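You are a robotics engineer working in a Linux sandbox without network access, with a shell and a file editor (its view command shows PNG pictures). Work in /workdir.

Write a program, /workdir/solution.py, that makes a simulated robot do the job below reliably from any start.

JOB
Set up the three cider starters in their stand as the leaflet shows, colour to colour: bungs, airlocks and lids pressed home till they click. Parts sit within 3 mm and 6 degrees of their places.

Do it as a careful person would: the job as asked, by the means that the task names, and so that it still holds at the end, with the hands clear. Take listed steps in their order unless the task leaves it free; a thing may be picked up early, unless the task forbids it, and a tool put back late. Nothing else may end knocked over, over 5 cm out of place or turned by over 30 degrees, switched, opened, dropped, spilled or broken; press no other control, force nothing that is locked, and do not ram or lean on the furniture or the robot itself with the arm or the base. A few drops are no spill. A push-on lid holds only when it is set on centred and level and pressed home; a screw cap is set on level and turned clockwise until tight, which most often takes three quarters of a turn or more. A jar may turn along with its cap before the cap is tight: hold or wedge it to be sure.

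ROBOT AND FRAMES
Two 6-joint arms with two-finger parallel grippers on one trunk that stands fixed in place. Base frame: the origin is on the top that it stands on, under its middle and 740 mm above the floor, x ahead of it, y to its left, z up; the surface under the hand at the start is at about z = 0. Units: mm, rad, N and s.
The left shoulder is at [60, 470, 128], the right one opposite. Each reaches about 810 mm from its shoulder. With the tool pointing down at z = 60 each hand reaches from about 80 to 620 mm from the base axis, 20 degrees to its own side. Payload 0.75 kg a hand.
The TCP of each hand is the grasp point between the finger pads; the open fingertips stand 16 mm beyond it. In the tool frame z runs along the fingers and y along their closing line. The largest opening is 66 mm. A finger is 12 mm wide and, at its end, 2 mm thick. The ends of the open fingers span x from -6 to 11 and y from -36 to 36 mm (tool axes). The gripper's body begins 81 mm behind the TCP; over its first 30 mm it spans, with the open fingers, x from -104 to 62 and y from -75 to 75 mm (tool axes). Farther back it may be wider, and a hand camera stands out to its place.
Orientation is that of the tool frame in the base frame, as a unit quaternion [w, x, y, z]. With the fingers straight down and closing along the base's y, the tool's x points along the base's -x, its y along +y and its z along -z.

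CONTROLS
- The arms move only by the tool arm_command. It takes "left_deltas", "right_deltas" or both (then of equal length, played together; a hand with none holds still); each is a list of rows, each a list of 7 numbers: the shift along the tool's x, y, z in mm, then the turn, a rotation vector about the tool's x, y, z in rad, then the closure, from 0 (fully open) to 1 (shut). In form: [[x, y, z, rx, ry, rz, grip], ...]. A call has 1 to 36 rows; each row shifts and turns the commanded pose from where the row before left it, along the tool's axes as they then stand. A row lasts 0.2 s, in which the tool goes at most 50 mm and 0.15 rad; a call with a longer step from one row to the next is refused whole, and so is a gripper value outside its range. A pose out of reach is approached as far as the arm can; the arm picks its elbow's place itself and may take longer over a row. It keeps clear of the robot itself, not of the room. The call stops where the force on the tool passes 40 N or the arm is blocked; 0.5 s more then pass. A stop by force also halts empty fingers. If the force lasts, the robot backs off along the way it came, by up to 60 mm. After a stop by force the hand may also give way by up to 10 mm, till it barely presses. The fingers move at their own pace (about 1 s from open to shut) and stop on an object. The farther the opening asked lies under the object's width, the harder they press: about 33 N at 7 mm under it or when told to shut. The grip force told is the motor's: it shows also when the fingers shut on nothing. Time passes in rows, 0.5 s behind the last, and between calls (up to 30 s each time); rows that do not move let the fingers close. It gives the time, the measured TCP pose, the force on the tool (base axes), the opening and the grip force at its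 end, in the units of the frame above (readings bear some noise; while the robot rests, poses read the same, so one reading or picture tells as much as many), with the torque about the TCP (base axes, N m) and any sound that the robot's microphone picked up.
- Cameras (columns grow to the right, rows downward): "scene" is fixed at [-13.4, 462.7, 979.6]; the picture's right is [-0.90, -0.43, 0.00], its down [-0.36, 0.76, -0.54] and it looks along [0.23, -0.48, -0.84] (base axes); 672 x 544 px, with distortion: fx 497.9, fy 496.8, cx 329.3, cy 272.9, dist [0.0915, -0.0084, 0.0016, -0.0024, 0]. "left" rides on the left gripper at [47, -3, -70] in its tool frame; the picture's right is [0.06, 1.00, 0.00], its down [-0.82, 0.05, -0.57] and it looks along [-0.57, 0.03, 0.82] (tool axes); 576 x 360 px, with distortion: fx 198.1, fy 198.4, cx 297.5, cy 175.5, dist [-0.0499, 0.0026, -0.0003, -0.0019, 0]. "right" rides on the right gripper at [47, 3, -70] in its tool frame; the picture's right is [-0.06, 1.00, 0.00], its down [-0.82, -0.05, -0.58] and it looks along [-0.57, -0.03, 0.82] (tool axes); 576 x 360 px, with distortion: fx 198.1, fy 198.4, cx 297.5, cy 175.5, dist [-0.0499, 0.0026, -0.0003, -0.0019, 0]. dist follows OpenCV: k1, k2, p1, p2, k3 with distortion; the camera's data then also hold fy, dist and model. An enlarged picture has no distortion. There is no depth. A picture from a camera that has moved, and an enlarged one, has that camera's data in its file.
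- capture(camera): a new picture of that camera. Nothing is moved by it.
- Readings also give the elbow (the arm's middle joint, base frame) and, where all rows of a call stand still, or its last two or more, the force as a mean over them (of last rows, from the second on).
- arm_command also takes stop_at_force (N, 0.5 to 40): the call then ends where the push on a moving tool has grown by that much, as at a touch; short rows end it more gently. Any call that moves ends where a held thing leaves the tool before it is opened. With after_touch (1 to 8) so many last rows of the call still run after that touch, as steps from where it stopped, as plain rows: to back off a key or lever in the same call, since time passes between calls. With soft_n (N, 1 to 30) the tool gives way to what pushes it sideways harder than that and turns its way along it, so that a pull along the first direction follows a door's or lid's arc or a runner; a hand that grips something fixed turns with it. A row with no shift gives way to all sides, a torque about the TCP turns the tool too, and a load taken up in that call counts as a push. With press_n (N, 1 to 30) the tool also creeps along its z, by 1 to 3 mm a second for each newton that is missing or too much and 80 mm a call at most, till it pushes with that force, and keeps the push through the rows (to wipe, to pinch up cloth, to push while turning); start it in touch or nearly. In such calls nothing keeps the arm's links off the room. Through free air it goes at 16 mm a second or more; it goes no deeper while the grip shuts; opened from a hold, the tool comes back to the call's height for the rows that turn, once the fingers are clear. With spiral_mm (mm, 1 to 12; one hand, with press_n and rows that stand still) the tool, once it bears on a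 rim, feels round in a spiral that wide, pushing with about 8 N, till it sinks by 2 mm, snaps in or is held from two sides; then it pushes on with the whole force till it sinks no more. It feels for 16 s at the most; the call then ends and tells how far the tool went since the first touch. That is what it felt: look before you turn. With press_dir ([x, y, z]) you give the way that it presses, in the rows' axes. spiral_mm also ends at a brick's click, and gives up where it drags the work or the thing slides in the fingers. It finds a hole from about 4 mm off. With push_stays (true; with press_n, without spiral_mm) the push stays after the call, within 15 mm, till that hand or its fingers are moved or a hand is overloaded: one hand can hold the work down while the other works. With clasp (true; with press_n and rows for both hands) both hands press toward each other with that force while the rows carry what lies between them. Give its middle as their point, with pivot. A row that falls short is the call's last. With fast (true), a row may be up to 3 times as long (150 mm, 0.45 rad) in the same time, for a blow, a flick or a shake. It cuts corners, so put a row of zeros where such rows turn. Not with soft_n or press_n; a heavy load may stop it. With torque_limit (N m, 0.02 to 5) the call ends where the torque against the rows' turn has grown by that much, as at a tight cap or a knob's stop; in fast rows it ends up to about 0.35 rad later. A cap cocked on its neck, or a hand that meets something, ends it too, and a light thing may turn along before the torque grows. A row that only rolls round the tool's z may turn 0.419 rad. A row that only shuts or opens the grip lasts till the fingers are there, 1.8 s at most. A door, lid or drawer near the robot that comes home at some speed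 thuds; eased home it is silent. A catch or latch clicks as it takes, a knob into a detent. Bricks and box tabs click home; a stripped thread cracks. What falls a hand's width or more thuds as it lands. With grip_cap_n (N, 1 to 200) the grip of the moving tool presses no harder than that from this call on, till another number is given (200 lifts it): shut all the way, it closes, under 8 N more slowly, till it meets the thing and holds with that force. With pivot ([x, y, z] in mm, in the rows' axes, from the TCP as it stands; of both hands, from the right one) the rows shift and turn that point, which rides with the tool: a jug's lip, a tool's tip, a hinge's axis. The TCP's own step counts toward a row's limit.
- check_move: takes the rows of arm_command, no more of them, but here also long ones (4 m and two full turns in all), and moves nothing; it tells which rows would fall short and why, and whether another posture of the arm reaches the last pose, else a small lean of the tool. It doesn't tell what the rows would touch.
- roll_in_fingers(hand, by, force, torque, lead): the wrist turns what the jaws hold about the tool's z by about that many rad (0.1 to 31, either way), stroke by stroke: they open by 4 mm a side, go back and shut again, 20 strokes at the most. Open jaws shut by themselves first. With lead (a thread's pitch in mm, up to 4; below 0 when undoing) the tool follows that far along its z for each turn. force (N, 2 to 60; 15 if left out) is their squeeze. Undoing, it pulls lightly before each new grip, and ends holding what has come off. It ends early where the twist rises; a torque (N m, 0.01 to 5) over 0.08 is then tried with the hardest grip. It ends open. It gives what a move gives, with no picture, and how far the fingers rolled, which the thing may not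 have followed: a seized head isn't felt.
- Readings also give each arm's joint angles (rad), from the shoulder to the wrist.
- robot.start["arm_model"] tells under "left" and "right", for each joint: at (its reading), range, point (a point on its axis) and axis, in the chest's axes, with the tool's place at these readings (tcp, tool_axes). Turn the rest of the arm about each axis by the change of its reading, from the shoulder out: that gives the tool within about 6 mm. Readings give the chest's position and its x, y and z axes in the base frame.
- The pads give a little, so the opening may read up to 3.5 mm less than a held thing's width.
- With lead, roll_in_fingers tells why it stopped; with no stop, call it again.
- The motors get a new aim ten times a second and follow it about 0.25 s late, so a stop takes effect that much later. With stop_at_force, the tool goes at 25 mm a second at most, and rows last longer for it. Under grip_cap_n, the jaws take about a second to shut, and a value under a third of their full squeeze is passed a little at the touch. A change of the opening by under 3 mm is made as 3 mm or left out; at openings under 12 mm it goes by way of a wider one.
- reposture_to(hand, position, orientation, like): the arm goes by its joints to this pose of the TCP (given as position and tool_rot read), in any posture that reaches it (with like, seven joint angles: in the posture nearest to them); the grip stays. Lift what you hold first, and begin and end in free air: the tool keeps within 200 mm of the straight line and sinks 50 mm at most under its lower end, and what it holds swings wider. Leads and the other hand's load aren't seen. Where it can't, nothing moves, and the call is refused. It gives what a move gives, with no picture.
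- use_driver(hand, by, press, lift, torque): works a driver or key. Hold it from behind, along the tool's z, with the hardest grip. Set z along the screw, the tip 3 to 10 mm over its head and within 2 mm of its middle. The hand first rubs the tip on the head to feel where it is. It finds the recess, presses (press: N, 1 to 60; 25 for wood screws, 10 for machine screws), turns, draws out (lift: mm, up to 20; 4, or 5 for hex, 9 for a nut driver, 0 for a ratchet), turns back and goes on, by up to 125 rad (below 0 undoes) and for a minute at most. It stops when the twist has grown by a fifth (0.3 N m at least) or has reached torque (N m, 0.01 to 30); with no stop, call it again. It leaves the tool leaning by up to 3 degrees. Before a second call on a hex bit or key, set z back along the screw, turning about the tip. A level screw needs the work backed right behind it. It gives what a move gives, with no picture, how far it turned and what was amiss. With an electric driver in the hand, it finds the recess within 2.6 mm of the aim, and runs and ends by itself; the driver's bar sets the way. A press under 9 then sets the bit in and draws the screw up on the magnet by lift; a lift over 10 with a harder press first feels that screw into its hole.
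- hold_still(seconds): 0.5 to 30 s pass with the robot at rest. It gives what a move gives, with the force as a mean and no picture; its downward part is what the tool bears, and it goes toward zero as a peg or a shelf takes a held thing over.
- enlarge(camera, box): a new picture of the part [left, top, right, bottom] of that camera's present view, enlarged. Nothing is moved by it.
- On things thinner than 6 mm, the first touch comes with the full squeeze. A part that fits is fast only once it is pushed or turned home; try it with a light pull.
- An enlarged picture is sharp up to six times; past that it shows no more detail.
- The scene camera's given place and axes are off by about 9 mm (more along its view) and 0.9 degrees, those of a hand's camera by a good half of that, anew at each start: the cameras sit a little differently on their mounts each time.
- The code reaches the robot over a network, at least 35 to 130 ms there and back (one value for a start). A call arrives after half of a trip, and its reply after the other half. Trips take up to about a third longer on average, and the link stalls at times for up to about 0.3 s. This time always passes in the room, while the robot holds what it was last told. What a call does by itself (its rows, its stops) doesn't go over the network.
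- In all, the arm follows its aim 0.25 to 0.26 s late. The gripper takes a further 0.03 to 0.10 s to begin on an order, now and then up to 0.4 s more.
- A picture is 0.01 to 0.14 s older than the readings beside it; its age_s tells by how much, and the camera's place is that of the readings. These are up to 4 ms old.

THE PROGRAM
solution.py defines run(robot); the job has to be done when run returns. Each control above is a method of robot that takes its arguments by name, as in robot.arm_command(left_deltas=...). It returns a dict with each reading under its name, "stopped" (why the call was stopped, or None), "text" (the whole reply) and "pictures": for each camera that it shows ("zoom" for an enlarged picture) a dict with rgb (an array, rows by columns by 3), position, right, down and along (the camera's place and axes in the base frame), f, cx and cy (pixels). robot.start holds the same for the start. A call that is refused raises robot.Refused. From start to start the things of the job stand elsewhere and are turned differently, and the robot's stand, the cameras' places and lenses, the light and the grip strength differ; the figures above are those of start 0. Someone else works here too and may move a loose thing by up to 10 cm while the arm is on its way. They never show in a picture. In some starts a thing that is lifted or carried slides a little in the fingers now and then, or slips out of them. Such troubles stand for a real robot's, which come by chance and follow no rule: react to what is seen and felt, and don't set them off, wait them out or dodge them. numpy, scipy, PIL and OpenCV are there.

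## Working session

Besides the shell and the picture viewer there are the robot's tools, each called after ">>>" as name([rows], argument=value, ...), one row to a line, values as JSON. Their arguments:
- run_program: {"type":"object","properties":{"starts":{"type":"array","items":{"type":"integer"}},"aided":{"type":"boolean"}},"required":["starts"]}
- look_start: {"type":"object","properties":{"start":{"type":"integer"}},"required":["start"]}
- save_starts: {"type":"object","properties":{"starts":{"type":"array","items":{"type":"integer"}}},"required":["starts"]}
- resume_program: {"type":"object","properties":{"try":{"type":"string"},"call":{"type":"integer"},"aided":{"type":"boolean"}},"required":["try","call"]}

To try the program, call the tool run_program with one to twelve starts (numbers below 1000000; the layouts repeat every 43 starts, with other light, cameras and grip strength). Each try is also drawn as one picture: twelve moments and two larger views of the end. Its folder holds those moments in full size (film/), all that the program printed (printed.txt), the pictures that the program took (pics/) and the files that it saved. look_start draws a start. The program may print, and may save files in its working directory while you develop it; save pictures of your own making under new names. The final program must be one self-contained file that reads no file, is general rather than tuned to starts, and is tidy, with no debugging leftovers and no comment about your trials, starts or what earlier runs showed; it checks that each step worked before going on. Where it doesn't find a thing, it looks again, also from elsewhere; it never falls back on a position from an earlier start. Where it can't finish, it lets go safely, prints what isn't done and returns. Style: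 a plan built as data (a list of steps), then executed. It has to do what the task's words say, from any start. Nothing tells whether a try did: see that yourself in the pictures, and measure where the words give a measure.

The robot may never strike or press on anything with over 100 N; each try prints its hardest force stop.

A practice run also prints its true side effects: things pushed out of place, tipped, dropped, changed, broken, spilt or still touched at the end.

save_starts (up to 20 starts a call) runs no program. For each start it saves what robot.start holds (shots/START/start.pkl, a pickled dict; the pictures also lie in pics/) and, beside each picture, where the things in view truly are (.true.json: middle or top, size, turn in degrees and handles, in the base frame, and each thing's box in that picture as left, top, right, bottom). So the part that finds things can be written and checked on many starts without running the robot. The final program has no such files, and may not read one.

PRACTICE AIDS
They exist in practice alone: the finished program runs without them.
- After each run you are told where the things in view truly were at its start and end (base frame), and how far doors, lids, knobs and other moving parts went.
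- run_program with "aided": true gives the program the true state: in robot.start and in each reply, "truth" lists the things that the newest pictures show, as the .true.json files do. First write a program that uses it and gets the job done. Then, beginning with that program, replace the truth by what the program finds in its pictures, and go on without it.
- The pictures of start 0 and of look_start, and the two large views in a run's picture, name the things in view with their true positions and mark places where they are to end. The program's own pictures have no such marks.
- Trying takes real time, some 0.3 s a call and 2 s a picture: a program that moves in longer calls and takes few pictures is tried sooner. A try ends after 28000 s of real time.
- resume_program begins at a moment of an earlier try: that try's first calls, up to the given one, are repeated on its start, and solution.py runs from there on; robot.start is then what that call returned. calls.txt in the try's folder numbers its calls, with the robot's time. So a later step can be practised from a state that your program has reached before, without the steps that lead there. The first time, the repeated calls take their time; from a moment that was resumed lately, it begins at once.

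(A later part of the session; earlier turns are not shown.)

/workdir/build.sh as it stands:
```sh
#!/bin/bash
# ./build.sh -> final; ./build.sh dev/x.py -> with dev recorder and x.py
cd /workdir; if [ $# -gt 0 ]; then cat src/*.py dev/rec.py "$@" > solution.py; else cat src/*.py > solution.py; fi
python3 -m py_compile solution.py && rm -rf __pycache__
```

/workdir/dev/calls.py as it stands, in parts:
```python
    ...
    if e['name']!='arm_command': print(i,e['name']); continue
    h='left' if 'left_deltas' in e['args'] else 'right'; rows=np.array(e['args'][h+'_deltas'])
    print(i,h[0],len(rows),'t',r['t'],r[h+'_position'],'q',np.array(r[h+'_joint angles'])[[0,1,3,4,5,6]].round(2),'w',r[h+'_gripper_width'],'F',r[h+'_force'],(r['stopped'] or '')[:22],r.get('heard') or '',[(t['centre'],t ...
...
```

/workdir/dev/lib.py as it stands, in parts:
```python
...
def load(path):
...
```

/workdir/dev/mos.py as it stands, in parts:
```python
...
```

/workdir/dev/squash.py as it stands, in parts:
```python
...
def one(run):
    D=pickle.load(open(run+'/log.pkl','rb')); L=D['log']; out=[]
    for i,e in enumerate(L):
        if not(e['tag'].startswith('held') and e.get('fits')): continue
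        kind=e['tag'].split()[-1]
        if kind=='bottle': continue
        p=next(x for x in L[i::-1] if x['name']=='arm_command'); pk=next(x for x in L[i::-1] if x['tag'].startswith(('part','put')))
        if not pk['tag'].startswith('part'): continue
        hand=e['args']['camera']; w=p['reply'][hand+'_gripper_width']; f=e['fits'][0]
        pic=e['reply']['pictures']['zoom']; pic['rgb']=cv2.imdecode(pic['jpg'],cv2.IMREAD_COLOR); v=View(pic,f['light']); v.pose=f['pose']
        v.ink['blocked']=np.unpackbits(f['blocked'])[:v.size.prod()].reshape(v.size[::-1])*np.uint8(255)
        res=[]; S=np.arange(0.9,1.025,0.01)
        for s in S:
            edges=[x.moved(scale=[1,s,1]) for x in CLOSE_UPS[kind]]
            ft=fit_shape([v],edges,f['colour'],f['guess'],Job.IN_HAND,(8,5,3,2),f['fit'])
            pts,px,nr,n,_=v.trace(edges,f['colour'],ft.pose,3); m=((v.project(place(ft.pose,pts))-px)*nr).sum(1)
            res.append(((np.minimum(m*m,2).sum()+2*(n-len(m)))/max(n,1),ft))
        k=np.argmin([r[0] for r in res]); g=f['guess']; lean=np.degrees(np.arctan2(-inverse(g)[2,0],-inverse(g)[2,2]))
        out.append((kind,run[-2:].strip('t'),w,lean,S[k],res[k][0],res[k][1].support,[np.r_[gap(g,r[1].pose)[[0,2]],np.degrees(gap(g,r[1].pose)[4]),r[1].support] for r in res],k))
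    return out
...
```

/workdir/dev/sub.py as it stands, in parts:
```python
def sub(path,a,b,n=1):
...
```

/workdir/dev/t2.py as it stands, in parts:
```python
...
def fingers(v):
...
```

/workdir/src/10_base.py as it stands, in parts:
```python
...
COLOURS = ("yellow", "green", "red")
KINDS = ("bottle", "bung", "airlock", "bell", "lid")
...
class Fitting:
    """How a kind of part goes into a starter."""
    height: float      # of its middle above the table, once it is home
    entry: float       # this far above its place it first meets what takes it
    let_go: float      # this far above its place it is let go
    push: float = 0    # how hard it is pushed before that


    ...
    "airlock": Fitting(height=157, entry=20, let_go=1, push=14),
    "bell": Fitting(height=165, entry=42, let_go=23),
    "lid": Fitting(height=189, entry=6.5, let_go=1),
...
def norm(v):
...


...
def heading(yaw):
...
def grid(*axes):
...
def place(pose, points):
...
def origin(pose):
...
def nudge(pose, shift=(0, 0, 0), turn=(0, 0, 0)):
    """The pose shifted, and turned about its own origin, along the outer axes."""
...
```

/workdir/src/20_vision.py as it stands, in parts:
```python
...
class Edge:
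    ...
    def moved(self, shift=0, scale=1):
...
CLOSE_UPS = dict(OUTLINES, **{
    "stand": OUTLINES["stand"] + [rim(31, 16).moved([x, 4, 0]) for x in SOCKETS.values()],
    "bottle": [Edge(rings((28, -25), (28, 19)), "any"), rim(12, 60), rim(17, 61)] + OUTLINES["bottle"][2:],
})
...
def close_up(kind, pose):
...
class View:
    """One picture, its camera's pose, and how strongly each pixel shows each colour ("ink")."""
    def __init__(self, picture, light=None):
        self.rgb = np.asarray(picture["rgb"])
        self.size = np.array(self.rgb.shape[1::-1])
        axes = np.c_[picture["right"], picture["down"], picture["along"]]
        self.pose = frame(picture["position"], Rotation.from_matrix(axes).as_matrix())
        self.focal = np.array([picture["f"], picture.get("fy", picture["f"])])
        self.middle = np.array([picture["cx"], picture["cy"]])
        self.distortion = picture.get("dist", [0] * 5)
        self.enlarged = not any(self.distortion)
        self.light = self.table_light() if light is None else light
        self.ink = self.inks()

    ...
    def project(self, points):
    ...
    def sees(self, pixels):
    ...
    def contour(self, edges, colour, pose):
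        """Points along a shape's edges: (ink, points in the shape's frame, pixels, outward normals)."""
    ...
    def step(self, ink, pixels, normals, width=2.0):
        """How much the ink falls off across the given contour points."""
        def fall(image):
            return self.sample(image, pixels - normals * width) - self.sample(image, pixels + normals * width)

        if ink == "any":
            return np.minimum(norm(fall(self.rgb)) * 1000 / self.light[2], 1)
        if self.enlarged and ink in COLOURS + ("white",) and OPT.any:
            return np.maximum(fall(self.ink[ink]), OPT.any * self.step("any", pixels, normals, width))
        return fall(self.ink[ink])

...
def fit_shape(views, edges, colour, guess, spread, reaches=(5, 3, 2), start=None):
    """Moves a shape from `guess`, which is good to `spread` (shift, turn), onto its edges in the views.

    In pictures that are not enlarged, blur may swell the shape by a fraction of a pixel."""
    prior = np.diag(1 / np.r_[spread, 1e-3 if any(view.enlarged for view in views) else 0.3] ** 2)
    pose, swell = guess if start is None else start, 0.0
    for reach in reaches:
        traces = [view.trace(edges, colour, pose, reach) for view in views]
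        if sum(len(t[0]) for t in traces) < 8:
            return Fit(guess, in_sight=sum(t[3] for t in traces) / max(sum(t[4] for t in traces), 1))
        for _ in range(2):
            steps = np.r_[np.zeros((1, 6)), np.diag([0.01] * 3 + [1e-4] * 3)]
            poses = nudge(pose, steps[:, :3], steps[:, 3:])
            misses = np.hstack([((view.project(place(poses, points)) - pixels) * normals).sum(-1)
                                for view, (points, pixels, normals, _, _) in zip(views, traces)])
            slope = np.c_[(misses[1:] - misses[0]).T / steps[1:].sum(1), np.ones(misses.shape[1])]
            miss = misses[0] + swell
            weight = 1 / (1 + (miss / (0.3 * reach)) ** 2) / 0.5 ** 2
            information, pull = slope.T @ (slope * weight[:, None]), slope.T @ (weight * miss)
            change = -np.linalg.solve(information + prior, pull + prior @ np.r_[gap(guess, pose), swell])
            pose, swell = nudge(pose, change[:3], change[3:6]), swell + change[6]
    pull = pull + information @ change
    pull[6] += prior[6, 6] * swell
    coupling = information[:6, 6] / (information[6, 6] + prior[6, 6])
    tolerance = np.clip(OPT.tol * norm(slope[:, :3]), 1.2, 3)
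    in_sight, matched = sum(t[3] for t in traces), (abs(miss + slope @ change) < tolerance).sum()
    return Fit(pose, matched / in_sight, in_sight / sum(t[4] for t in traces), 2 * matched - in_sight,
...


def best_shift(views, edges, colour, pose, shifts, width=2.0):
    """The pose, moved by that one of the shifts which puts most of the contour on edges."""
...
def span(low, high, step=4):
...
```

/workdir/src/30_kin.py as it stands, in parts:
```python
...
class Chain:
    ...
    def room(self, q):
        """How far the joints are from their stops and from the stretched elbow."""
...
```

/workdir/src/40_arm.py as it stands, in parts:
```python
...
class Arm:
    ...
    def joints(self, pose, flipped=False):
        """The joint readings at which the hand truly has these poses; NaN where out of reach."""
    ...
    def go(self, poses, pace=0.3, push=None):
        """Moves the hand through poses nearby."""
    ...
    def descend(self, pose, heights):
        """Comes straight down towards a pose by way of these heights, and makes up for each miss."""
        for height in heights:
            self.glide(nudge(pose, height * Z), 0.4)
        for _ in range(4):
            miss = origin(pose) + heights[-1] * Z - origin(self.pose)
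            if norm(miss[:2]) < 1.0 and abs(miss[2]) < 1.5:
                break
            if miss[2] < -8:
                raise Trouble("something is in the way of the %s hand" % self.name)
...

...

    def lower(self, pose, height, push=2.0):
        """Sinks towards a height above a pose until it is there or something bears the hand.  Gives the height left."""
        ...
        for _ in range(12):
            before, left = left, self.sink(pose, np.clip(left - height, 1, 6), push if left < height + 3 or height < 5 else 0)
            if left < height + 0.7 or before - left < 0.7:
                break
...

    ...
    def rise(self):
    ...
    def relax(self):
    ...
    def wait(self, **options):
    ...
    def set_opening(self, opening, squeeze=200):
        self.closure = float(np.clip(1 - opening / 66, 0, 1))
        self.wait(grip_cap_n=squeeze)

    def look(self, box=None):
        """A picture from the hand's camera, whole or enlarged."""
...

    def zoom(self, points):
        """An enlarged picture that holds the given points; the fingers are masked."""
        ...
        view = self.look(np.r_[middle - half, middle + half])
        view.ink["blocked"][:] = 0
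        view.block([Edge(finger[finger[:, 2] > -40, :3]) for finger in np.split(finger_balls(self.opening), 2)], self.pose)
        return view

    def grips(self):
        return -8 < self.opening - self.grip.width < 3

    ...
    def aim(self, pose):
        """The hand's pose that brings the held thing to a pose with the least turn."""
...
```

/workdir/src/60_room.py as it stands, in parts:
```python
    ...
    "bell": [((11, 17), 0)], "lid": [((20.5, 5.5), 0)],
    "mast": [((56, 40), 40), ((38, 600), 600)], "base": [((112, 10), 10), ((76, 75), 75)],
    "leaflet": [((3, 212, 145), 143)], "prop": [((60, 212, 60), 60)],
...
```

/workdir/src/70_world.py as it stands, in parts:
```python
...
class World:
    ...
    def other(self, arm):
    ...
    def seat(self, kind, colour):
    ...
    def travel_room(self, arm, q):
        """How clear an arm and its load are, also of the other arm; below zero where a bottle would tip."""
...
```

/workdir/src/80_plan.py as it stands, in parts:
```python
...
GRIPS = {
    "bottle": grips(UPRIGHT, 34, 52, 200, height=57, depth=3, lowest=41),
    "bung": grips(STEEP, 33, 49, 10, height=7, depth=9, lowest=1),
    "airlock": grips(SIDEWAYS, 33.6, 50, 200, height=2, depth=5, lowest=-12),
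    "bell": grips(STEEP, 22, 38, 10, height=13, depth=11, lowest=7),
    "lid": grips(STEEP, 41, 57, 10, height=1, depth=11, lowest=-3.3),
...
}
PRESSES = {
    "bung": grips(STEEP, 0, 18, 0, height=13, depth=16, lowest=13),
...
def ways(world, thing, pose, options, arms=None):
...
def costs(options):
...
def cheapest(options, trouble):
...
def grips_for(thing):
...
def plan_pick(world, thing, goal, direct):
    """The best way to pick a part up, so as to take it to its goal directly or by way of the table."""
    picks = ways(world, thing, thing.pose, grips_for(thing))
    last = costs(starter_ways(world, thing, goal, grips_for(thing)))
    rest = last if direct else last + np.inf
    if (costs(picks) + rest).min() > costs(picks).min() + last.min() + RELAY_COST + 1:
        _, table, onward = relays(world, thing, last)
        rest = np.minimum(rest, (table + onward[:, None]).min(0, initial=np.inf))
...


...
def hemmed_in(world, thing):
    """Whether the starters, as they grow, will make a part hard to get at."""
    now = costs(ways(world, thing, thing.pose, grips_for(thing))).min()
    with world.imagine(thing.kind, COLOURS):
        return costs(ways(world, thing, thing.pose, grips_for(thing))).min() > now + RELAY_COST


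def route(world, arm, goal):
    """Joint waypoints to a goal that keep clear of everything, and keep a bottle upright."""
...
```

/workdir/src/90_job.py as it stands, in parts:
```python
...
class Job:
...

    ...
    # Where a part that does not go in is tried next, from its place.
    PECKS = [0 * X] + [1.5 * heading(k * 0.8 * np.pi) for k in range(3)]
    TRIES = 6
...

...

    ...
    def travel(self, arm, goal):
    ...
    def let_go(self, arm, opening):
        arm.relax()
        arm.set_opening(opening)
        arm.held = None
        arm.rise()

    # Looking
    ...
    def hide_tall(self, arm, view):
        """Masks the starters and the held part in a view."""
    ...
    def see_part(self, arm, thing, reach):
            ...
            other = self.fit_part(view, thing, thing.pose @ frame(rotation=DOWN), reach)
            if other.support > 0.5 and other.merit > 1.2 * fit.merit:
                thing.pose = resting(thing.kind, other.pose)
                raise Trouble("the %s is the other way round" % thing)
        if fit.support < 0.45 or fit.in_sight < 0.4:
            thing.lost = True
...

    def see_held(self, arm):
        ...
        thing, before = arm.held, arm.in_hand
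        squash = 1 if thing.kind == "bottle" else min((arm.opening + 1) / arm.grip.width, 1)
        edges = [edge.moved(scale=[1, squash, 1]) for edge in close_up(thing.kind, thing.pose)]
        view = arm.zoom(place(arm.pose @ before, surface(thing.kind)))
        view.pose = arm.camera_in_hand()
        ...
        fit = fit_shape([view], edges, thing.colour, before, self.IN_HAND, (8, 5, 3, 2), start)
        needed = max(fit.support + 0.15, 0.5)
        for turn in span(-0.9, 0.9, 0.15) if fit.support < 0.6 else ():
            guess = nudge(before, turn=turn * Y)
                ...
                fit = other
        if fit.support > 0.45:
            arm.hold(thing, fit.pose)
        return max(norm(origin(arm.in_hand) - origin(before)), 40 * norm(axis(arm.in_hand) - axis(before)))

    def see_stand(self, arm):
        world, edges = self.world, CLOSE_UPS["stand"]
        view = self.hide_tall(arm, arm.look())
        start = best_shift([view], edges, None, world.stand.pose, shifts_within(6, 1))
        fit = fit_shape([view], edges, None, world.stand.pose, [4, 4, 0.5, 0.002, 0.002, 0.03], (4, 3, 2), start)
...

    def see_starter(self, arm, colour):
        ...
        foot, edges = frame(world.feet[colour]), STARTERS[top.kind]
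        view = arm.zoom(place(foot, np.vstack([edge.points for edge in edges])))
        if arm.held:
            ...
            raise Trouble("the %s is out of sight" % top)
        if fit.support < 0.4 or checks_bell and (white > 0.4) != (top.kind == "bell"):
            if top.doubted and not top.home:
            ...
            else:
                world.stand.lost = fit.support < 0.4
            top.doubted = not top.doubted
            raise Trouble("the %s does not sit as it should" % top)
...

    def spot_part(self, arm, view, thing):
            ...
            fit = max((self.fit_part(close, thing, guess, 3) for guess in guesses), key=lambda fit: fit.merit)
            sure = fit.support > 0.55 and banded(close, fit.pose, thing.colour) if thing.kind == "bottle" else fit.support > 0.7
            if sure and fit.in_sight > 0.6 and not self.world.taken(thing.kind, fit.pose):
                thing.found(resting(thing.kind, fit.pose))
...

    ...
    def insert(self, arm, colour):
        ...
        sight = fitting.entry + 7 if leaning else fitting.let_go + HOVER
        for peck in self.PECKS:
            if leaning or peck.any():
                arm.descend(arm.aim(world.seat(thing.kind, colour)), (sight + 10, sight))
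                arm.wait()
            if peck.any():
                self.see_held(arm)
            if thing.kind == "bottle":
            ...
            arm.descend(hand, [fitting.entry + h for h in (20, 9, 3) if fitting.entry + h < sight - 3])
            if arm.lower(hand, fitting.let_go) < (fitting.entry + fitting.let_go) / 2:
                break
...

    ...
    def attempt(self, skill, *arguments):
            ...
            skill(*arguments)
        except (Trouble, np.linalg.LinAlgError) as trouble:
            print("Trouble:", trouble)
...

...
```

```bash
cd /workdir && cat dev/sub.py; echo ----; cat dev/bench.py; echo ----; cat dev/simplan.py; echo ----; cat dev/t8.py; echo; cat dev/lib.py; cat src/50_calib.py
```

```text
def sub(path,a,b,n=1):
    path='/workdir/'+(path if '/' in path else [f for f in ('src/'+x for x in __import__('os').listdir('/workdir/src')) if path in f][0])
    s=open(path).read(); assert s.count(a)>=1,(path,a); open(path,'w').write(s.replace(a,b) if n==0 else s.replace(a,b,n))
----
exec(open('/workdir/dev/lib.py').read())
import collections
from multiprocessing import Pool
class OPT: any=0; tol=0
VARS=eval(sys.argv[2])
def one(run):
    D=pickle.load(open(run+'/log.pkl','rb')); L=D['log']; G=D['G']; out=[]; name=run[-2:].strip('t')
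    if name=='6': L=L[:535]
    for i,e in enumerate(L):
        mode=e['tag'].split(' ')[0]
        if not(mode in('held','part','top') and e.get('fits')): continue
        kind=e['tag'].split()[-1]; f=e['fits'][0]; col=f['colour']
        pic=e['reply']['pictures']['zoom']; pic['rgb']=cv2.imdecode(pic['jpg'],cv2.IMREAD_COLOR); v=View(pic,f['light']); v.pose=f['pose']
        v.ink['blocked']=np.unpackbits(f['blocked'])[:v.size.prod()].reshape(v.size[::-1])*np.uint8(255); g=f['guess']; res=[]
        for OPT.any,OPT.tol,reaches in VARS:
            if mode=='held':
                edges=[x.moved(scale=[1,.945 if kind=='bung' else 1,1]) for x in CLOSE_UPS[kind]]
                ft=fit_shape([v],edges,col,g,Job.IN_HAND,reaches,best_shift([v],edges,col,g,grid(span(-3,3,.5),span(-2,2,.5),[0]),3)); neg=0
                for turn in (-.6,-.3,.3,.6) if i%2 else ():
                    g2=best_shift([v],edges,col,nudge(g,turn=turn*Y),grid(span(-14,14,2),[0],span(-14,14,2)),3); o=fit_shape([v],edges,col,g2,Job.SLID,reaches)
                    if o.in_sight>.4 and max(norm(origin(o.pose)-origin(ft.pose)),40*norm(axis(o.pose)-axis(ft.pose)))>6: neg=max(neg,o.support)
                err=gap(g,ft.pose)[:3]
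            else:
                edges,spread,reach=(close_up(kind,g),Job.ON_TABLE,8) if mode=='part' else (STARTERS[kind],Job.IN_SOCKET,7)
                fit=lambda ed,g:fit_shape([v],ed,col,g,spread,reaches,best_shift([v],ed,col,g,shifts_within(reach,1 if mode=='part' else .7),3))
                ft=fit(edges,g); o=fit(edges,nudge(g,22*heading(i))); neg=o.support*(o.in_sight>(.4 if mode=='part' else .15))*(apart(o.pose,ft.pose)>5)
                if mode=='top' and kind in('bottle','bung'):
                    o=fit(STARTERS[KINDS[KINDS.index(kind)+1]],g); neg=max(neg,o.support*(o.in_sight>.15))
                p=origin(G@ft.pose); tk='airlock' if (mode,kind)==('top','bell') else kind; c=[np.array(t['centre']) for k,cc,t in truth_list(e['reply']) if k==tk]
                err=min((p-x for x in c),key=lambda d:norm(d[:2]))*[1,1,0] if c else np.zeros(3)
                if norm(err)>10: err=0*err
            res.append((ft.support,neg,norm(err)))
        out.append(((mode,kind),'%s:%d'%(name,i+1),res))
    return out
if __name__=='__main__':
    with Pool(2) as p: R=sum(p.map(one,sorted(glob.glob('/workdir/runs/%s_start*'%sys.argv[1])),1),[])
    pickle.dump(R,open('/tmp/bench.pkl','wb'))
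    for key in sorted({r[0] for r in R}):
        a=np.array([r[2] for r in R if r[0]==key])
        print('%-4s %-7s %3d'%(*key,len(a)),' | '.join('pos %.2f %.2f %.2f neg %.2f %.2f err %.2f %.1f'%(*np.percentile(a[:,k,0],[0,5,50]),*np.percentile(a[:,k,1],[95,100]),np.sqrt((a[:,k,2]**2).mean()),a[:,k,2].max()) for k in range(len(VARS))))
----
exec(open('/workdir/dev/lib.py').read())
import json,os
def layout(st):
    s=pickle.load(open(f'/workdir/shots/{st}/start.pkl','rb')); T={}
    def add(things):
        for k,c,t in truth_list(dict(truth=things)): T.setdefault((k,c,tuple(t['centre'][:2]) if k=='bell' else 0),t)
    for f in glob.glob(f'/workdir/shots/{st}/pics/*.true.json'): add(json.load(open(f))['things'])
    return s,T
def world_of(st):
    s,T=layout(st); job=Job(FakeRobot(s)); w=job.world; w.walls=np.array([690,620,-570.])
    for (k,c,_),t in T.items():
        pose=frame(t['centre'],rot(np.radians(t['yaw'])*Z)@rot(np.radians(t['tilt'])*Y))
        if k=='stand': w.move_stand(pose)
        elif k=='holder': w.holder.found(pose)
        elif k=='leaflet':
            yaw=wrap(np.radians(t['yaw'])*2)/2; yaw=yaw if abs(yaw)<.8 else wrap(2*(yaw+np.pi/2))/2
            w.leaflet.found(frame(np.array(t['centre'])*[1,1,0]-46*heading(yaw),rot(yaw*Z)))
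        else: w.missing(k,c).found(pose)
    for a in w.arms: a.q=w.station(a,*w.PARK)
    return job,w
def sim(st,fall=False):
    job,w=world_of(st); out=[]; t0=time.time(); miss=[str(t) for t in w.parts if t.pose is None]; wp=[]; rng=np.random.default_rng(st)
    def go(a,q):
        o=w.other(a); pk=w.station(o,*w.PARK)
        if abs(o.q-pk).max()>.1: wp.append(len(route(w,o,pk))); o.q=pk
        wp.append(len(route(w,a,q))); a.q=q
    def move(t,c,direct):
        txt=''; goal=w.goal(t.kind,c)
        for leg in range(5):
            way=plan_pick(w,t,goal,direct); a=way.arm; a.grip=way.grip; a.opening=way.grip.opening; go(a,way.above); a.hold(t,inverse(way.hand)); a.opening=way.grip.width
            put=plan_put(w,a,goal,direct); txt+='%s%d(%.0f,%.0f)'%(a.name[0].upper(),way.grip.lean,way.cost,put.cost); go(a,put.above); a.held=None; a.opening=way.grip.opening
            t.pose=put.pose
            if put.pose is goal or not direct and not hemmed_in(w,t): return txt
            txt+='>'
        return txt+'LOOP'
    for t,c in zip(w.parts,COLOURS*5):
        if not fall and t.kind!='bottle' and t.pose is not None and hemmed_in(w,t): out.append('  ASIDE %s %s %s %s'%(t,origin(t.pose),move(t,c,False),origin(t.pose)))
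    for kind in KINDS:
        line=[]
        for n,c in enumerate(plan_order(w,kind)):
            t=job.part_for(kind,c); txt=c[0]+':'
            try:
              if fall and n==0 and t.pose is not None:
                for _ in range(50):
                    P=rest_poses(RESTS[kind][1:][rng.integers(len(RESTS[kind])-1):][:1],36); p=nudge(P[rng.integers(len(P))],origin(t.pose)*[1,1,0]+np.r_[rng.uniform(-60,60,2),0])
                    if w.room_for(place(p,surface(kind))[None],0,[t])[0]>2: break
                t.pose=p; txt+='[%.0f]'%np.degrees(tilt(p))
              txt+='?' if t.pose is None else '' if fall and n else move(t,c,True)
              t.starter=c; t.pose=w.seat(kind,c); t.lost=False
              if kind in PRESSES and not fall:
                way=plan_press(w,t); txt+='p%s%d(%.0f)'%(way.arm.name[0],way.grip.lean,way.cost); way.arm.opening=way.grip.opening; go(way.arm,way.above)
            except Trouble as e:
                txt+=' FAIL %s %s'%(e,None if t.pose is None else origin(t.pose)); t.starter=c; t.pose=w.seat(kind,c)
                for a in w.arms: a.held=None; a.q=w.station(a,*w.PARK)
            if not (fall and n): line.append(txt)
        out.append(('%s '%kind if fall else '  %-8s'%kind)+'  '.join(line))
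    return 'start %d stand %s %.0fs waypoints max %d %s\n'%(st,origin(w.stand.pose)[:2],time.time()-t0,max(wp),miss)+(' | ' if fall else '\n').join(out)
def one(st): return sim(st,'FALL' in os.environ)
if __name__=='__main__':
    from multiprocessing import Pool
    with Pool(2) as p:
        for r in p.imap(one,[int(a) for a in sys.argv[1:]]): print(r,flush=True)
----
# score table of small part recognition over survey logs
import sys; sys.path.insert(0,'/workdir/dev')
from lib import *
rows=[]
for st in map(int,sys.argv[1:]):
    r,arms,V,G=load_cal('runs/010_start%d'%st); T=truth_list(r.start)
    for v in V:
        for score,kind,colour,fit in small_parts(v):
            p=origin(G@fit.pose); c=[(norm(np.array(x['centre'][:2])-p[:2]),k) for k,cc,x in T if cc==colour and k!='bottle']
            d,k=min(c) if c else (999,None)
            rows.append((kind,k if d<25 else None,score,norm(v.local(origin(fit.pose))),d,np.degrees(np.arccos(np.clip(fit.pose[2,2],-1,1)))))
for key in sorted({r[:2] for r in rows},key=str):
    s=np.array([r[2:] for r in rows if r[:2]==key]); print(key,len(s),'score',np.percentile(s[:,0],[0,10,50,90,100]).round(2),'err',np.percentile(s[:,2],[50,90]).round(1),'tilts',np.unique((s[:,3]/30).round()*30,return_counts=True))

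import sys, pickle, glob, time, numpy as np, cv2
sys.path.insert(0,'/workdir/dev')
from mos import mosaic, write
for _f in sorted(glob.glob('/workdir/src/*.py')):
    exec(compile(open(_f).read(),_f,'exec'))
class FakeRobot:
    def __init__(s,start): s.start=start
def load(path):
    D=pickle.load(open(path,'rb')); robot=FakeRobot(D['start'])
    arms={h:Arm(robot,h) for h in HANDS}; views=[]
    for e in D['log']:
        v=View(e['pic']); a=arms[e['cam']]
        v.arm,v.q,v.tag,v.opening=a,e['q'],e['tag'],e['w']; v.pose=a.camera_pose(v.q); views.append(v)
    return robot,arms,views
def inkpic(v):
    im=np.zeros(v.rgb.shape,np.float32)
    for n,c in dict(table=(70,60,40),wood=(120,60,0),dark=(0,0,90),white=(255,255,255),red=(255,0,0),green=(0,255,0),yellow=(255,255,0)).items():
        w=v.ink[n][...,None]/255.; im=im*(1-w)+w*np.array(c)
    return im.astype(np.uint8)
def truth_list(start):
    out=[]
    for t in start['truth']:
        n=t['name']; w=n.split()
        kind={'bottle stand':'stand','float bell':'bell','airlock holder':'holder','leaflet':'leaflet'}.get(n) or {'bottle':'bottle','bung':'bung','airlock':'airlock','lid':'lid'}[w[-1]]
        out.append((kind,w[0] if w[0] in COLOURS else ('white' if kind=='bell' else None),t))
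    return out
def draw(im,v,edges,colour,pose,c=(255,0,255),S=1):
    for ink,pts,px,nr,keep in v.contour(edges,colour,pose):
        for p in px[keep]: cv2.circle(im,tuple(np.round((p+.5)*S-.5).astype(int)),0 if S==1 else 1,c,-1)
def load_cal(path):
    r,arms,V=load(path+'/log.pkl'); C=pickle.load(open(path+'/cal.pkl','rb'))
    for h,a in arms.items(): a.errors=C['errors'][h]
    for v in V: v.pose=v.arm.camera_pose(v.q)
    return r,arms,V,C['G']
exec(open('/workdir/dev/rec.py').read())
class Replay:
    """plays back a recorded log"""
    class Refused(Exception): pass
        D=loadlog(path); s.start=D['start']; s.log=D['log']; s.i=0; s.D=D
    def __getattr__(s,name):
        def f(**k):
            if name=='arm_command':
                j=s.i
                while s.log[j]['name']==name: j+=1
                while s.log[j]['name']!=name: j-=1
                return s.log[j]['reply']
            while s.log[s.i]['name']!=name: s.i+=1
            s.i+=1; return s.log[s.i-1]['reply']
        return f
def logview(L,i,light=None):
    e=L[i]
    if e['name']=='enlarge' and light is None:
        k=max(k for k in range(i) if L[k]['name']=='capture'); light=View(list(L[k]['reply']['pictures'].values())[0]).light
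    v=View(list(e['reply']['pictures'].values())[0],light); v.pose=e['pose']; return v
def loadlog(path):
    D=pickle.load(open(path+'/log.pkl','rb'))
    for e in D['log']:
        for p in e['reply'].get('pictures',{}).values():
            if 'jpg' in p: p['rgb']=cv2.imdecode(p.pop('jpg'),cv2.IMREAD_COLOR)
    return D


# ------------------------------------------------------------- calibration

@dataclass(eq=False)
class Landmark:
    """Something that stood still while it was seen: its pose, first guess and the spread of that guess."""
    pose: np.ndarray
    spread: np.ndarray
    round: bool = True

    def __post_init__(self):
        self.guess = self.pose


class Sighting:
    """What one fit says about a landmark's pose in the camera's frame."""

    def __init__(self, view, landmark, fit, in_hand=False):
        self.arm, self.q = view.arm, view.q
        self.landmark, self.in_hand = landmark, in_hand
        self.seen = inverse(view.pose) @ fit.pose
        turn = np.kron(np.eye(2), view.pose[:3, :3].T)
        information, pull = turn @ fit.information @ turn.T, turn @ fit.pull
        ray, noise = origin(self.seen), np.eye(6) * 0.01 ** 2 if in_hand else np.eye(6) * 0.04 ** 2
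        noise[:3, :3] = np.eye(3) * (0.2 + 0.002 * norm(ray)) ** 2 + np.outer(ray, ray) * (0.004 + 4e-5 * norm(ray)) ** 2
        dull = np.linalg.inv(np.eye(6) + information @ noise)
        self.root = np.linalg.cholesky((dull @ information + information @ dull.T) / 2 + np.diag([1e-4] * 3 + [1] * 3)).T
        self.offset = np.linalg.solve(self.root.T, dull @ pull)

    def miss(self, camera):
        """The weighted miss, and its slope by a shift and turn of the landmark."""
        now = inverse(camera) @ self.landmark.pose
        change = gap(self.seen, now)
        if self.landmark.round:
            change[3:] = swing(axis(self.seen), axis(now))
        return self.root @ change + self.offset, self.root @ np.kron(np.eye(2), camera[:3, :3].T)


def calibrate(arms, sightings, limits=(4, 3)):
    """Adjusts the arms' errors and the landmarks to the sightings; misses beyond a limit count little."""
    count = len(Arm.ERROR_SPREAD)
    landmarks = list(dict.fromkeys(s.landmark for s in sightings))
    column = {landmark: 2 * count + 6 * k for k, landmark in enumerate(landmarks)}
    spread = np.hstack([Arm.ERROR_SPREAD] * 2 + [landmark.spread for landmark in landmarks])
    probes = np.r_[np.zeros((1, count)), np.diag(Arm.ERROR_SPREAD * 1e-3)][:, None]
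    for limit in limits:
        normal = np.diag(1 / spread ** 2)
        pull = normal @ np.hstack([arm.errors for arm in arms] + [gap(m.guess, m.pose) for m in landmarks])
        for index, arm in enumerate(arms):
            own = [s for s in sightings if s.arm is arm]
            if not own:
                continue
            cameras = arm.camera_pose(np.array([s.q for s in own]), arm.errors + probes)
            cameras[:, [s.in_hand for s in own]] = arm.camera_in_hand(arm.errors + probes)
            turns = cameras[1:, :, :3, :3] @ np.swapaxes(cameras[0, :, :3, :3], -1, -2)
            turns = turns[..., [2, 0, 1], [1, 2, 0]] / (Arm.ERROR_SPREAD * 1e-3)[:, None, None]
            shifts = (origin(cameras[1:]) - origin(cameras[0])) / (Arm.ERROR_SPREAD * 1e-3)[:, None, None]
            for k, sighting in enumerate(own):
                miss, slope = sighting.miss(cameras[0, k])
                lever = origin(sighting.landmark.pose) - origin(cameras[0, k])
                slope = np.c_[-slope @ np.c_[shifts[:, k] + np.cross(turns[:, k], lever), turns[:, k]].T, slope]
                at = np.r_[index * count + np.arange(count), column[sighting.landmark] + np.arange(6)]
                sighting.error = norm(miss)
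                weight = 1 / (1 + (sighting.error / limit) ** 2)
                normal[np.ix_(at, at)] += weight * slope.T @ slope
                pull[at] += weight * slope.T @ miss
        change = -spread * np.linalg.solve(normal * np.outer(spread, spread), pull * spread)
        for index, arm in enumerate(arms):
            arm.errors = arm.errors + change[index * count:][:count]
        for landmark, k in column.items():
            landmark.pose = nudge(landmark.pose, change[k:k + 3], change[k + 3:k + 6])
```

```bash
cd /workdir && cat > /tmp/e1.py <<'EOF'
exec(open('/workdir/dev/sub.py').read())
# vision
sub('vision','''        if self.enlarged and ink in COLOURS + ("white",) and OPT.any:
            return np.maximum(fall(self.ink[ink]), OPT.any * self.step("any", pixels, normals, width))''',
'''        if self.lenient and ink in COLOURS + ("white",):
            return np.maximum(fall(self.ink[ink]), self.step("any", pixels, normals, width) / 2)''')
sub('vision','np.clip(OPT.tol * norm','np.clip(0.4 * norm')
sub('vision','''        self.enlarged = not any(self.distortion)
''','''        self.enlarged = not any(self.distortion)
        self.lenient = False   # whether any contrast may stand in for a faint colour
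''')
sub('arm','''    def zoom(self, points):''','''    def zoom(self, points, lenient=True):''')
sub('arm','''        view.ink["blocked"][:] = 0
''','''        view.lenient = lenient
        view.ink["blocked"][:] = 0
''')
sub('arm','''        return -8 < self.opening - self.grip.width < 3''','''        return max(self.grip.width - 8, self.grip.width / 3) < self.opening < self.grip.width + 3''')
sub('arm','''        for _ in range(4):
            miss = origin(pose) + heights[-1] * Z - origin(self.pose)
            if norm(miss[:2]) < 1.0 and abs(miss[2]) < 1.5:
                break
            if miss[2] < -8:''','''        for most in (20, 8, 8, 8):
            miss = origin(pose) + heights[-1] * Z - origin(self.pose)
            if norm(miss[:2]) < 1.0 and abs(miss[2]) < 1.5:
                break
            if miss[2] < -most:''')
sub('arm','''    def lower(self, pose, height, push=2.0):''','''    def lower(self, pose, height, push):''')
sub('arm','''np.clip(left - height, 1, 6), push if left < height + 3 or height < 5 else 0)''','''np.clip(left - height, 1, 6), push)''')
sub('base','''    push: float = 0    # how hard it is pushed before that
''','''    ease: float = 2    # how hard it is pushed on its way in
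    push: float = 0    # and how hard, at the most, before it is let go
''')
sub('base','''entry=42, let_go=23),''','''entry=42, let_go=29, ease=0),''')
sub('room','''"base": [((112, 10), 10), ((76, 75), 75)],''','''"base": [((112, 10), 10), ((76, 50), 50), ((90, 45), 140)],''')
# plan
sub('plan','''PRESSES = {''','''# For a part that lies too close to something else: a narrower opening, or the airlock's stem.
SPARES = {kind: [[replace(grip, opening=grip.width + 8) for grip in GRIPS[kind]]] for kind in KINDS}
SPARES["airlock"].append(grips(dict.fromkeys((105, 120, -105, -120), np.inf), 8, 17, 15, height=-25, depth=11))
PRESSES = {''')
sub('plan','''    picks = ways(world, thing, thing.pose, grips_for(thing))
''','''    picks = ways(world, thing, thing.pose, grips_for(thing))
    if costs(picks).min() == np.inf:
        picks = [way for options in SPARES[thing.kind] for way in ways(world, thing, thing.pose, options)]
        return cheapest(picks, "no way to get at the %s" % thing)
''')
sub('plan','''    """Whether the starters, as they grow, will make a part hard to get at."""
    now = costs(ways(world, thing, thing.pose, grips_for(thing))).min()
''','''    """Whether a part will be hard to get at once the starters have grown."""
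    now = costs(ways(world, thing, thing.pose, grips_for(thing))).min(initial=100)
''')
# job
sub('job','''    PECKS = [0 * X] + [1.5 * heading(k * 0.8 * np.pi) for k in range(3)]''','''    PECKS = [0 * X, 0 * X] + [heading(k * 2 * np.pi / 3) for k in range(3)]
    # The size at which parts show between the fingers.
    HELD_SCALES = {"bottle": 1, "bung": [1, 0.945, 1], "airlock": 0.99, "bell": 0.99, "lid": 0.99}''')
sub('job','''        arm.relax()
        arm.set_opening(opening)
        arm.held = None
        arm.rise()
''','''        """Opens the fingers and lifts them clear.  Fingers that open against something are first drawn out of it."""
        arm.relax()
        arm.set_opening(opening)
        for _ in range(2):
            if arm.opening < opening - 2.5:
                arm.set_opening(arm.opening - 3, 10)
                arm.go([nudge(arm.pose, 8 * Z)])
                arm.set_opening(opening)
        arm.held = None
        arm.rise()
''')
sub('job','other.support > 0.5 and other.merit','other.support > 0.7 and other.merit')
sub('job','if fit.support < 0.45 or fit.in_sight < 0.4:','if fit.support < (0.5 if thing.kind == "bottle" else 0.65) or fit.in_sight < 0.4:')
sub('job','''        squash = 1 if thing.kind == "bottle" else min((arm.opening + 1) / arm.grip.width, 1)
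        edges = [edge.moved(scale=[1, squash, 1]) for edge in close_up(thing.kind, thing.pose)]
''','''        edges = [edge.moved(scale=self.HELD_SCALES[thing.kind]) for edge in close_up(thing.kind, thing.pose)]
        sure = 0.6 if thing.kind == "bottle" else 0.8
''')
sub('job','''        needed = max(fit.support + 0.15, 0.5)
        for turn in span(-0.9, 0.9, 0.15) if fit.support < 0.6 else ():''','''        needed = max(fit.support + 0.1, sure - 0.02)
        for turn in span(-0.9, 0.9, 0.15) if fit.support < sure else ():''')
sub('job','''        if fit.support > 0.45:
            arm.hold''','''        if fit.support > sure - 0.15:
            arm.hold''')
sub('job','''        view = self.hide_tall(arm, arm.look())
        start = best_shift([view], edges, None, world.stand.pose''','''        view, here = self.hide_tall(arm, arm.look()), arm.q
        lookout = stand_lookout(world, arm, view)
        if lookout is not None:
            self.travel(arm, lookout)
            view = self.hide_tall(arm, arm.look())
            self.travel(arm, here)
        start = best_shift([view], edges, None, world.stand.pose''')
sub('job','''np.vstack([edge.points for edge in edges])))''','''np.vstack([edge.points for edge in edges])), lenient=False)''')
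sub('job','''        if fit.support < 0.4 or checks_bell and''','''        if fit.support < 0.45 or checks_bell and''')
sub('job','''world.stand.lost = fit.support < 0.4
''','''world.stand.lost = fit.support < 0.45
''')
sub('job','else fit.support > 0.7\n','else fit.support > 0.8\n')
sub('job','''        for peck in self.PECKS:
            if leaning or peck.any():
                arm.descend(arm.aim(world.seat(thing.kind, colour)), (sight + 10, sight))
                arm.wait()
            if peck.any():
''','''        for again, peck in enumerate(self.PECKS):
            if leaning or again:
                arm.descend(arm.aim(world.seat(thing.kind, colour)), (sight + 10, sight))
                arm.wait()
            if again:
''')
sub('job','arm.lower(hand, fitting.let_go) <','arm.lower(hand, fitting.let_go, fitting.ease) <')
sub('job','except (Trouble, np.linalg.LinAlgError) as trouble:','except (Trouble, ValueError, LookupError, TypeError, cv2.error) as trouble:')
sub('plan','''def route(world''','''def stand_lookout(world, arm, view):
    """Joint readings nearby from which the stand is seen past the held bottle; None if this view will do."""
    points = np.vstack([points for _, points, *_ in view.contour(CLOSE_UPS["stand"], None, world.stand.pose)])
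    shifts = np.r_[[0 * X], grid(span(-90, 90, 30), span(-90, 90, 30), [20])]
    seen = view.sees(view.project(place(world.stand.pose, points) - shifts[:, None])).mean(1)
    if seen[0] < 0.2:
        for shift in shifts[np.argsort(norm(shifts) / 500 - seen)[:20]]:
            q = arm.joints(nudge(arm.pose, shift), arm.q[4] < 0)
            if arm.chain.room(q) > 0.07 and world.travel_room(arm, q[None])[0] > 20:
                return q


def route(world''')
EOF
python3 /tmp/e1.py && ./build.sh && python3 -c "
import numpy as np; print(np.linalg.LinAlgError.__mro__, np.__version__)"; grep -n "see_stand" runs/020_start*/trace.txt | cut -c1-150 | head -60; cat dev/rec.py
```

```text
(<class 'numpy.linalg.LinAlgError'>, <class 'ValueError'>, <class 'Exception'>, <class 'BaseException'>, <class 'object'>) 2.3.5
runs/020_start0/trace.txt:24: 128 t 170   see_stand sup 0.78/0.78 est-true [-1.1  0.7  0.1] tilt 0/0 true [ 218. -155.   16.]
runs/020_start0/trace.txt:56: 204 t 246   see_stand sup 0.92/0.92 est-true [ 0.3  0.3 -0.2] tilt 0/0 true [ 217. -155.   16.]
runs/020_start0/trace.txt:88: 275 t 324   see_stand sup 0.99/0.99 est-true [ 0.2 -0.4 -0.5] tilt 0/0 true [ 217. -155.   16.]
runs/020_start1/trace.txt:11:  89 t 137   see_stand sup 1.00/1.00 est-true [-0.5  0.3 -0.1] tilt 0/0 true [427.  84.  16.]
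runs/020_start1/trace.txt:16:  96 t 143   see_stand sup 1.00/1.00 est-true [-0.5  0.3 -0.1] tilt 0/0 true [427.  84.  16.]
runs/020_start1/trace.txt:21: 103 t 148   see_stand sup 1.00/1.00 est-true [-0.5  0.3 -0.1] tilt 0/0 true [427.  84.  16.]
runs/020_start1/trace.txt:39: 140 t 186   see_stand sup 0.69/0.69 est-true [ 0.2 -0.3 -2. ] tilt 0/0 true [427.  84.  16.]
runs/020_start1/trace.txt:57: 175 t 221   see_stand sup 0.92/0.92 est-true [-0.4 -0.6 -1.4] tilt 0/0 true [427.  84.  16.]
runs/020_start1/trace.txt:74: 210 t 249   see_stand sup 0.91/0.91 est-true [-0.1 -0.4 -1. ] tilt 0/0 true [427.  84.  16.]
runs/020_start10/trace.txt:11:  92 t 140   see_stand sup 0.93/0.93 est-true [-0.7 -0.1 -0.5] tilt 0/0 true [308.  69.  16.]
runs/020_start10/trace.txt:29: 127 t 174   see_stand sup 0.85/0.85 est-true [-0.8 -0.1  0. ] tilt 0/0 true [308.  69.  16.]
runs/020_start10/trace.txt:47: 165 t 209   see_stand sup 0.90/0.90 est-true [-0.6 -0.5 -0.3] tilt 0/0 true [308.  69.  16.]
runs/020_start11/trace.txt:11:  88 t 133   see_stand sup 0.90/0.90 est-true [ 1.   0.1 -0.7] tilt 0/0 true [380. 150.  16.]
runs/020_start11/trace.txt:30: 127 t 165   see_stand sup 0.96/0.96 est-true [-0.  -0.2 -0.6] tilt 0/0 true [380. 150.  16.]
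runs/020_start11/trace.txt:47: 161 t 198   see_stand sup 0.98/0.98 est-true [ 1.2 -0.2 -0.9] tilt 0/0 true [380. 150.  16.]
runs/020_start13/trace.txt:11:  93 t 136   see_stand sup 0.92/0.92 est-true [-0.3 -0.4  0.7] tilt 0/0 true [247. 120.  16.]
runs/020_start13/trace.txt:29: 130 t 173   see_stand sup 0.96/0.96 est-true [ 0.6 -0.7  0.5] tilt 0/0 true [247. 120.  16.]
runs/020_start13/trace.txt:47: 166 t 209   see_stand sup 0.84/0.84 est-true [ 0.3 -0.3  0.9] tilt 0/0 true [247. 120.  16.]
runs/020_start4/trace.txt:11:  89 t 139   see_stand sup 0.68/0.68 est-true [0.3 0.7 0.1] tilt 0/0 true [381. 190.  16.]
runs/020_start4/trace.txt:28: 125 t 169   see_stand sup 0.84/0.84 est-true [ 1.   0.7 -1.2] tilt 0/0 true [381. 190.  16.]
runs/020_start4/trace.txt:48: 169 t 209   see_stand sup 0.85/0.85 est-true [ 1.  -0.  -0.8] tilt 0/0 true [381. 190.  16.]
runs/020_start5/trace.txt:24: 121 t 178   see_stand sup 1.00/1.00 est-true [-0.1 -0.  -0.1] tilt 0/0 true [375.  86.  16.]
runs/020_start5/trace.txt:29: 128 t 183   see_stand sup 0.98/0.98 est-true [-0.1 -0.  -0.1] tilt 0/0 true [375.  86.  16.]
runs/020_start5/trace.txt:34: 135 t 190   see_stand sup 0.90/0.90 est-true [-0.1 -0.  -0.1] tilt 0/0 true [375.  86.  16.]
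runs/020_start5/trace.txt:39: 142 t 196   see_stand sup 0.84/0.84 est-true [ 0.1 -1.3  0.5] tilt 0/0 true [375.  86.  16.]
runs/020_start5/trace.txt:56: 177 t 227   see_stand sup 0.92/0.92 est-true [-0.1  0.  -0. ] tilt 0/0 true [375.  86.  16.]
runs/020_start5/trace.txt:75: 212 t 261   see_stand sup 0.88/0.88 est-true [-0.4 -0.4 -0.4] tilt 0/0 true [375.  86.  16.]
runs/020_start6/trace.txt:11:  88 t 133   see_stand sup 0.91/0.91 est-true [-0.4  0.1 -0.1] tilt 0/0 true [329.  21.  16.]
runs/020_start6/trace.txt:16:  95 t 139   see_stand sup 1.00/1.00 est-true [-0.4  0.1 -0.1] tilt 0/0 true [329.  21.  16.]
runs/020_start6/trace.txt:21: 102 t 146   see_stand sup 0.97/0.97 est-true [ 0.3  0.1 -0.3] tilt 0/0 true [329.  21.  16.]
runs/020_start6/trace.txt:43: 141 t 184   see_stand sup 0.78/0.78 est-true [-0.  -0.7 -1.1] tilt 0/0 true [329.  21.  16.]
runs/020_start6/trace.txt:63: 181 t 228   see_stand sup 0.94/0.94 est-true [ 0.7 -0.6 -1.8] tilt 0/0 true [329.  21.  16.]
runs/020_start7/trace.txt:24: 124 t 182   see_stand sup 1.00/1.00 est-true [ 0.2  0.4 -0.4] tilt 0/0 true [364.  39.  16.]
runs/020_start7/trace.txt:29: 131 t 188   see_stand sup 0.97/0.97 est-true [ 0.2  0.4 -0.4] tilt 0/0 true [364.  39.  16.]
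runs/020_start7/trace.txt:34: 138 t 195   see_stand sup 0.97/0.97 est-true [ 0.2  0.4 -0.4] tilt 0/0 true [364.  39.  16.]
runs/020_start7/trace.txt:39: 145 t 200   see_stand sup 1.00/1.00 est-true [ 0.2  0.4 -0.4] tilt 0/0 true [364.  39.  16.]
runs/020_start7/trace.txt:57: 185 t 244   see_stand sup 0.85/0.85 est-true [ 0.7 -0.4 -0.1] tilt 0/0 true [364.  39.  16.]
runs/020_start7/trace.txt:75: 226 t 286   see_stand sup 0.89/0.89 est-true [ 0.1 -0.6 -0.8] tilt 0/0 true [364.  39.  16.]
runs/020_start7/trace.txt:94: 262 t 317   see_stand sup 0.83/0.83 est-true [ 0.9  0.  -0.8] tilt 0/0 true [364.  39.  16.]
runs/020_start8/trace.txt:11:  89 t 146   see_stand sup 1.00/1.00 est-true [-0.1  0.4 -0.6] tilt 0/0 true [264.  14.  16.]
runs/020_start8/trace.txt:16:  96 t 152   see_stand sup 1.00/1.00 est-true [-0.1  0.4 -0.6] tilt 0/0 true [264.  14.  16.]
runs/020_start8/trace.txt:21: 103 t 159   see_stand sup 1.00/1.00 est-true [-0.1  0.4 -0.6] tilt 0/0 true [264.  14.  16.]
runs/020_start8/trace.txt:28: 112 t 169   see_stand sup 1.00/1.00 est-true [-0.1  0.4 -0.6] tilt 0/0 true [264.  14.  16.]
runs/020_start8/trace.txt:48: 154 t 216   see_stand sup 0.84/0.84 est-true [-0.7  0.8 -0.1] tilt 0/0 true [264.  14.  16.]
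runs/020_start8/trace.txt:66: 190 t 247   see_stand sup 0.82/0.82 est-true [-0.8  1.  -0.4] tilt 0/0 true [264.  14.  16.]
runs/020_start8/trace.txt:85: 227 t 282   see_stand sup 1.00/1.00 est-true [-0.8  1.  -0.4] tilt 0/0 true [264.  14.  16.]
runs/020_start8/trace.txt:90: 234 t 288   see_stand sup 1.00/1.00 est-true [-0.8  1.  -0.4] tilt 0/0 true [264.  14.  16.]
runs/020_start8/trace.txt:95: 241 t 295   see_stand sup 1.00/1.00 est-true [-0.8  1.  -0.4] tilt 0/0 true [264.  14.  16.]
runs/020_start9/trace.txt:11:  89 t 142   see_stand sup 0.86/0.86 est-true [ 0.8 -0.2 -0.1] tilt 0/0 true [361. 171.  16.]
runs/020_start9/trace.txt:29: 124 t 173   see_stand sup 0.82/0.82 est-true [-0.2  0.  -0.7] tilt 0/0 true [361. 171.  16.]
runs/020_start9/trace.txt:47: 159 t 203   see_stand sup 0.95/0.95 est-true [ 0.2 -1.  -0.3] tilt 0/0 true [361. 171.  16.]

import pickle, time, traceback
np.set_printoptions(suppress=True, linewidth=200, precision=2)
class Rec:
    """dev wrapper: records every call"""
    def __init__(s, robot): s.robot=robot; s.start=robot.start; s.Refused=robot.Refused; s.log=[]; s.tag=''; s.truth={}; s.t=0
    def __getattr__(s, name):
        def f(**k):
            r=getattr(s.robot,name)(**k)
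            s.t=r.get('t',s.t)
            s.log.append(dict(name=name,args=k,reply=r,tag=s.tag))
            return r
        return f
    def save(s, **more):
        pickle.dump(dict(start=s.start,log=s.log,**more),open('log.pkl','wb'))
def truth_list(start):
    out=[]
    for t in start.get('truth') or []:
        n=t['name']; w=n.split()
        kind={'bottle stand':'stand','float bell':'bell','airlock holder':'holder','leaflet':'leaflet'}.get(n) or {'bottle':'bottle','bung':'bung','airlock':'airlock','lid':'lid'}.get(w[-1])
        out.append((kind,w[0] if w[0] in COLOURS else ('white' if kind=='bell' else None),t))
    return out
def check_world(w,start):
    T=truth_list(start); A=[];B=[];N=[]
    for t in w.parts+[w.stand]:
        cand=[np.array(x['centre'][:2]) for k,c,x in T if k==t.kind and c==t.colour]
        if t.lost: print('   MISSING',t)
        elif cand: A.append(origin(t.pose)[:2]); B.append(min(cand,key=lambda p:norm(p-A[-1]))); N.append(str(t))
    if not A: return frame()
    A=np.array(A);B=np.array(B); ok=norm(A-B)<40
    for _ in range(2):
        a,b=A[ok]-A[ok].mean(0),B[ok]-B[ok].mean(0); th=np.arctan2((a[:,0]*b[:,1]-a[:,1]*b[:,0]).sum(),(a*b).sum())
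        R=rot(th*Z)[:2,:2]; t=B[ok].mean(0)-R@A[ok].mean(0); e=norm(A@R.T+t-B); ok=e<6
    print('gauge',t.round(1),np.degrees(th).round(2),'err',e.round(1),'BAD' if e.max()>5 else '',[n for n,x in zip(N,e) if x>5],'walls',w.walls,'holder',None if w.holder.pose is None else origin(w.holder.pose)[:2],'leaflet',None if w.leaflet.pose is None else origin(w.leaflet.pose)[:2])
    return frame(np.r_[t,0],rot(th*Z))
```

```bash
cd /workdir && export OMP_NUM_THREADS=1 OPENBLAS_NUM_THREADS=1 && cat > dev/t16.py <<'EOF'
exec(open('/workdir/dev/lib.py').read())
for run in sorted(glob.glob('/workdir/runs/020_start*')):
    D=pickle.load(open(run+'/log.pkl','rb')); L=D['log']; d=[]; st=[]
    for i,e in enumerate(L):
        if e['name']=='arm_command' and 'grip_cap_n' in e['args']:
            h='left' if 'left_deltas' in e['args'] else 'right'; c=e['args'][h+'_deltas'][0][6]
            if c<1: d.append((round(e['reply'][h+'_gripper_width']-66*(1-c),1),i+1,round(66*(1-c))))
        if e['tag']=='stand' and e.get('fits'):
            f=e['fits'][0]; pic=list(e['reply']['pictures'].values())[0]; pic['rgb']=cv2.imdecode(pic['jpg'],cv2.IMREAD_COLOR); v=View(pic,f['light']); v.pose=f['pose']
            v.ink['blocked']=np.unpackbits(f['blocked'])[:v.size.prod()].reshape(v.size[::-1])*np.uint8(255)
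            points = np.vstack([points for _, points, *_ in v.contour(CLOSE_UPS["stand"], None, f['guess'])])
            shifts = np.r_[[0 * X], grid(span(-90, 90, 30), span(-90, 90, 30), [20])]
            seen = v.sees(v.project(place(f['guess'], points) - shifts[:, None])).mean(1)
            k=np.argmin(norm(shifts)/500-seen); st.append('%.2f>%.2f'%(seen[0],seen[k]))
    d.sort(); print(run[-7:],d[:3],d[-1],' '.join(st))
EOF
python3 dev/t16.py
```

```text
_start0 [(-0.5, 140, 52), (-0.5, 180, 52), (-0.5, 216, 52)] (0.5, 820, 20) 0.63>0.89 0.15>0.69 0.26>0.69
_start1 [(-0.4, 116, 52), (-0.4, 151, 52), (-0.4, 155, 52)] (0.6, 891, 57) 0.07>0.51 0.08>0.56 0.08>0.49 0.47>0.81 0.15>0.66 0.26>0.72
start10 [(-0.6, 103, 52), (-0.6, 107, 52), (-0.6, 510, 38)] (0.5, 555, 38) 0.19>0.61 0.61>0.89 0.26>0.78
start11 [(-0.4, 103, 52), (-0.4, 107, 52), (-0.3, 382, 50)] (0.3, 171, 52) 0.74>0.88 0.16>0.51 0.25>0.52Traceback (most recent call last):
  File "/workdir/dev/t16.py", line 15, in <module>
    d.sort(); print(run[-7:],d[:3],d[-1],' '.join(st))
                                   ~^^^^
IndexError: list index out of range
```

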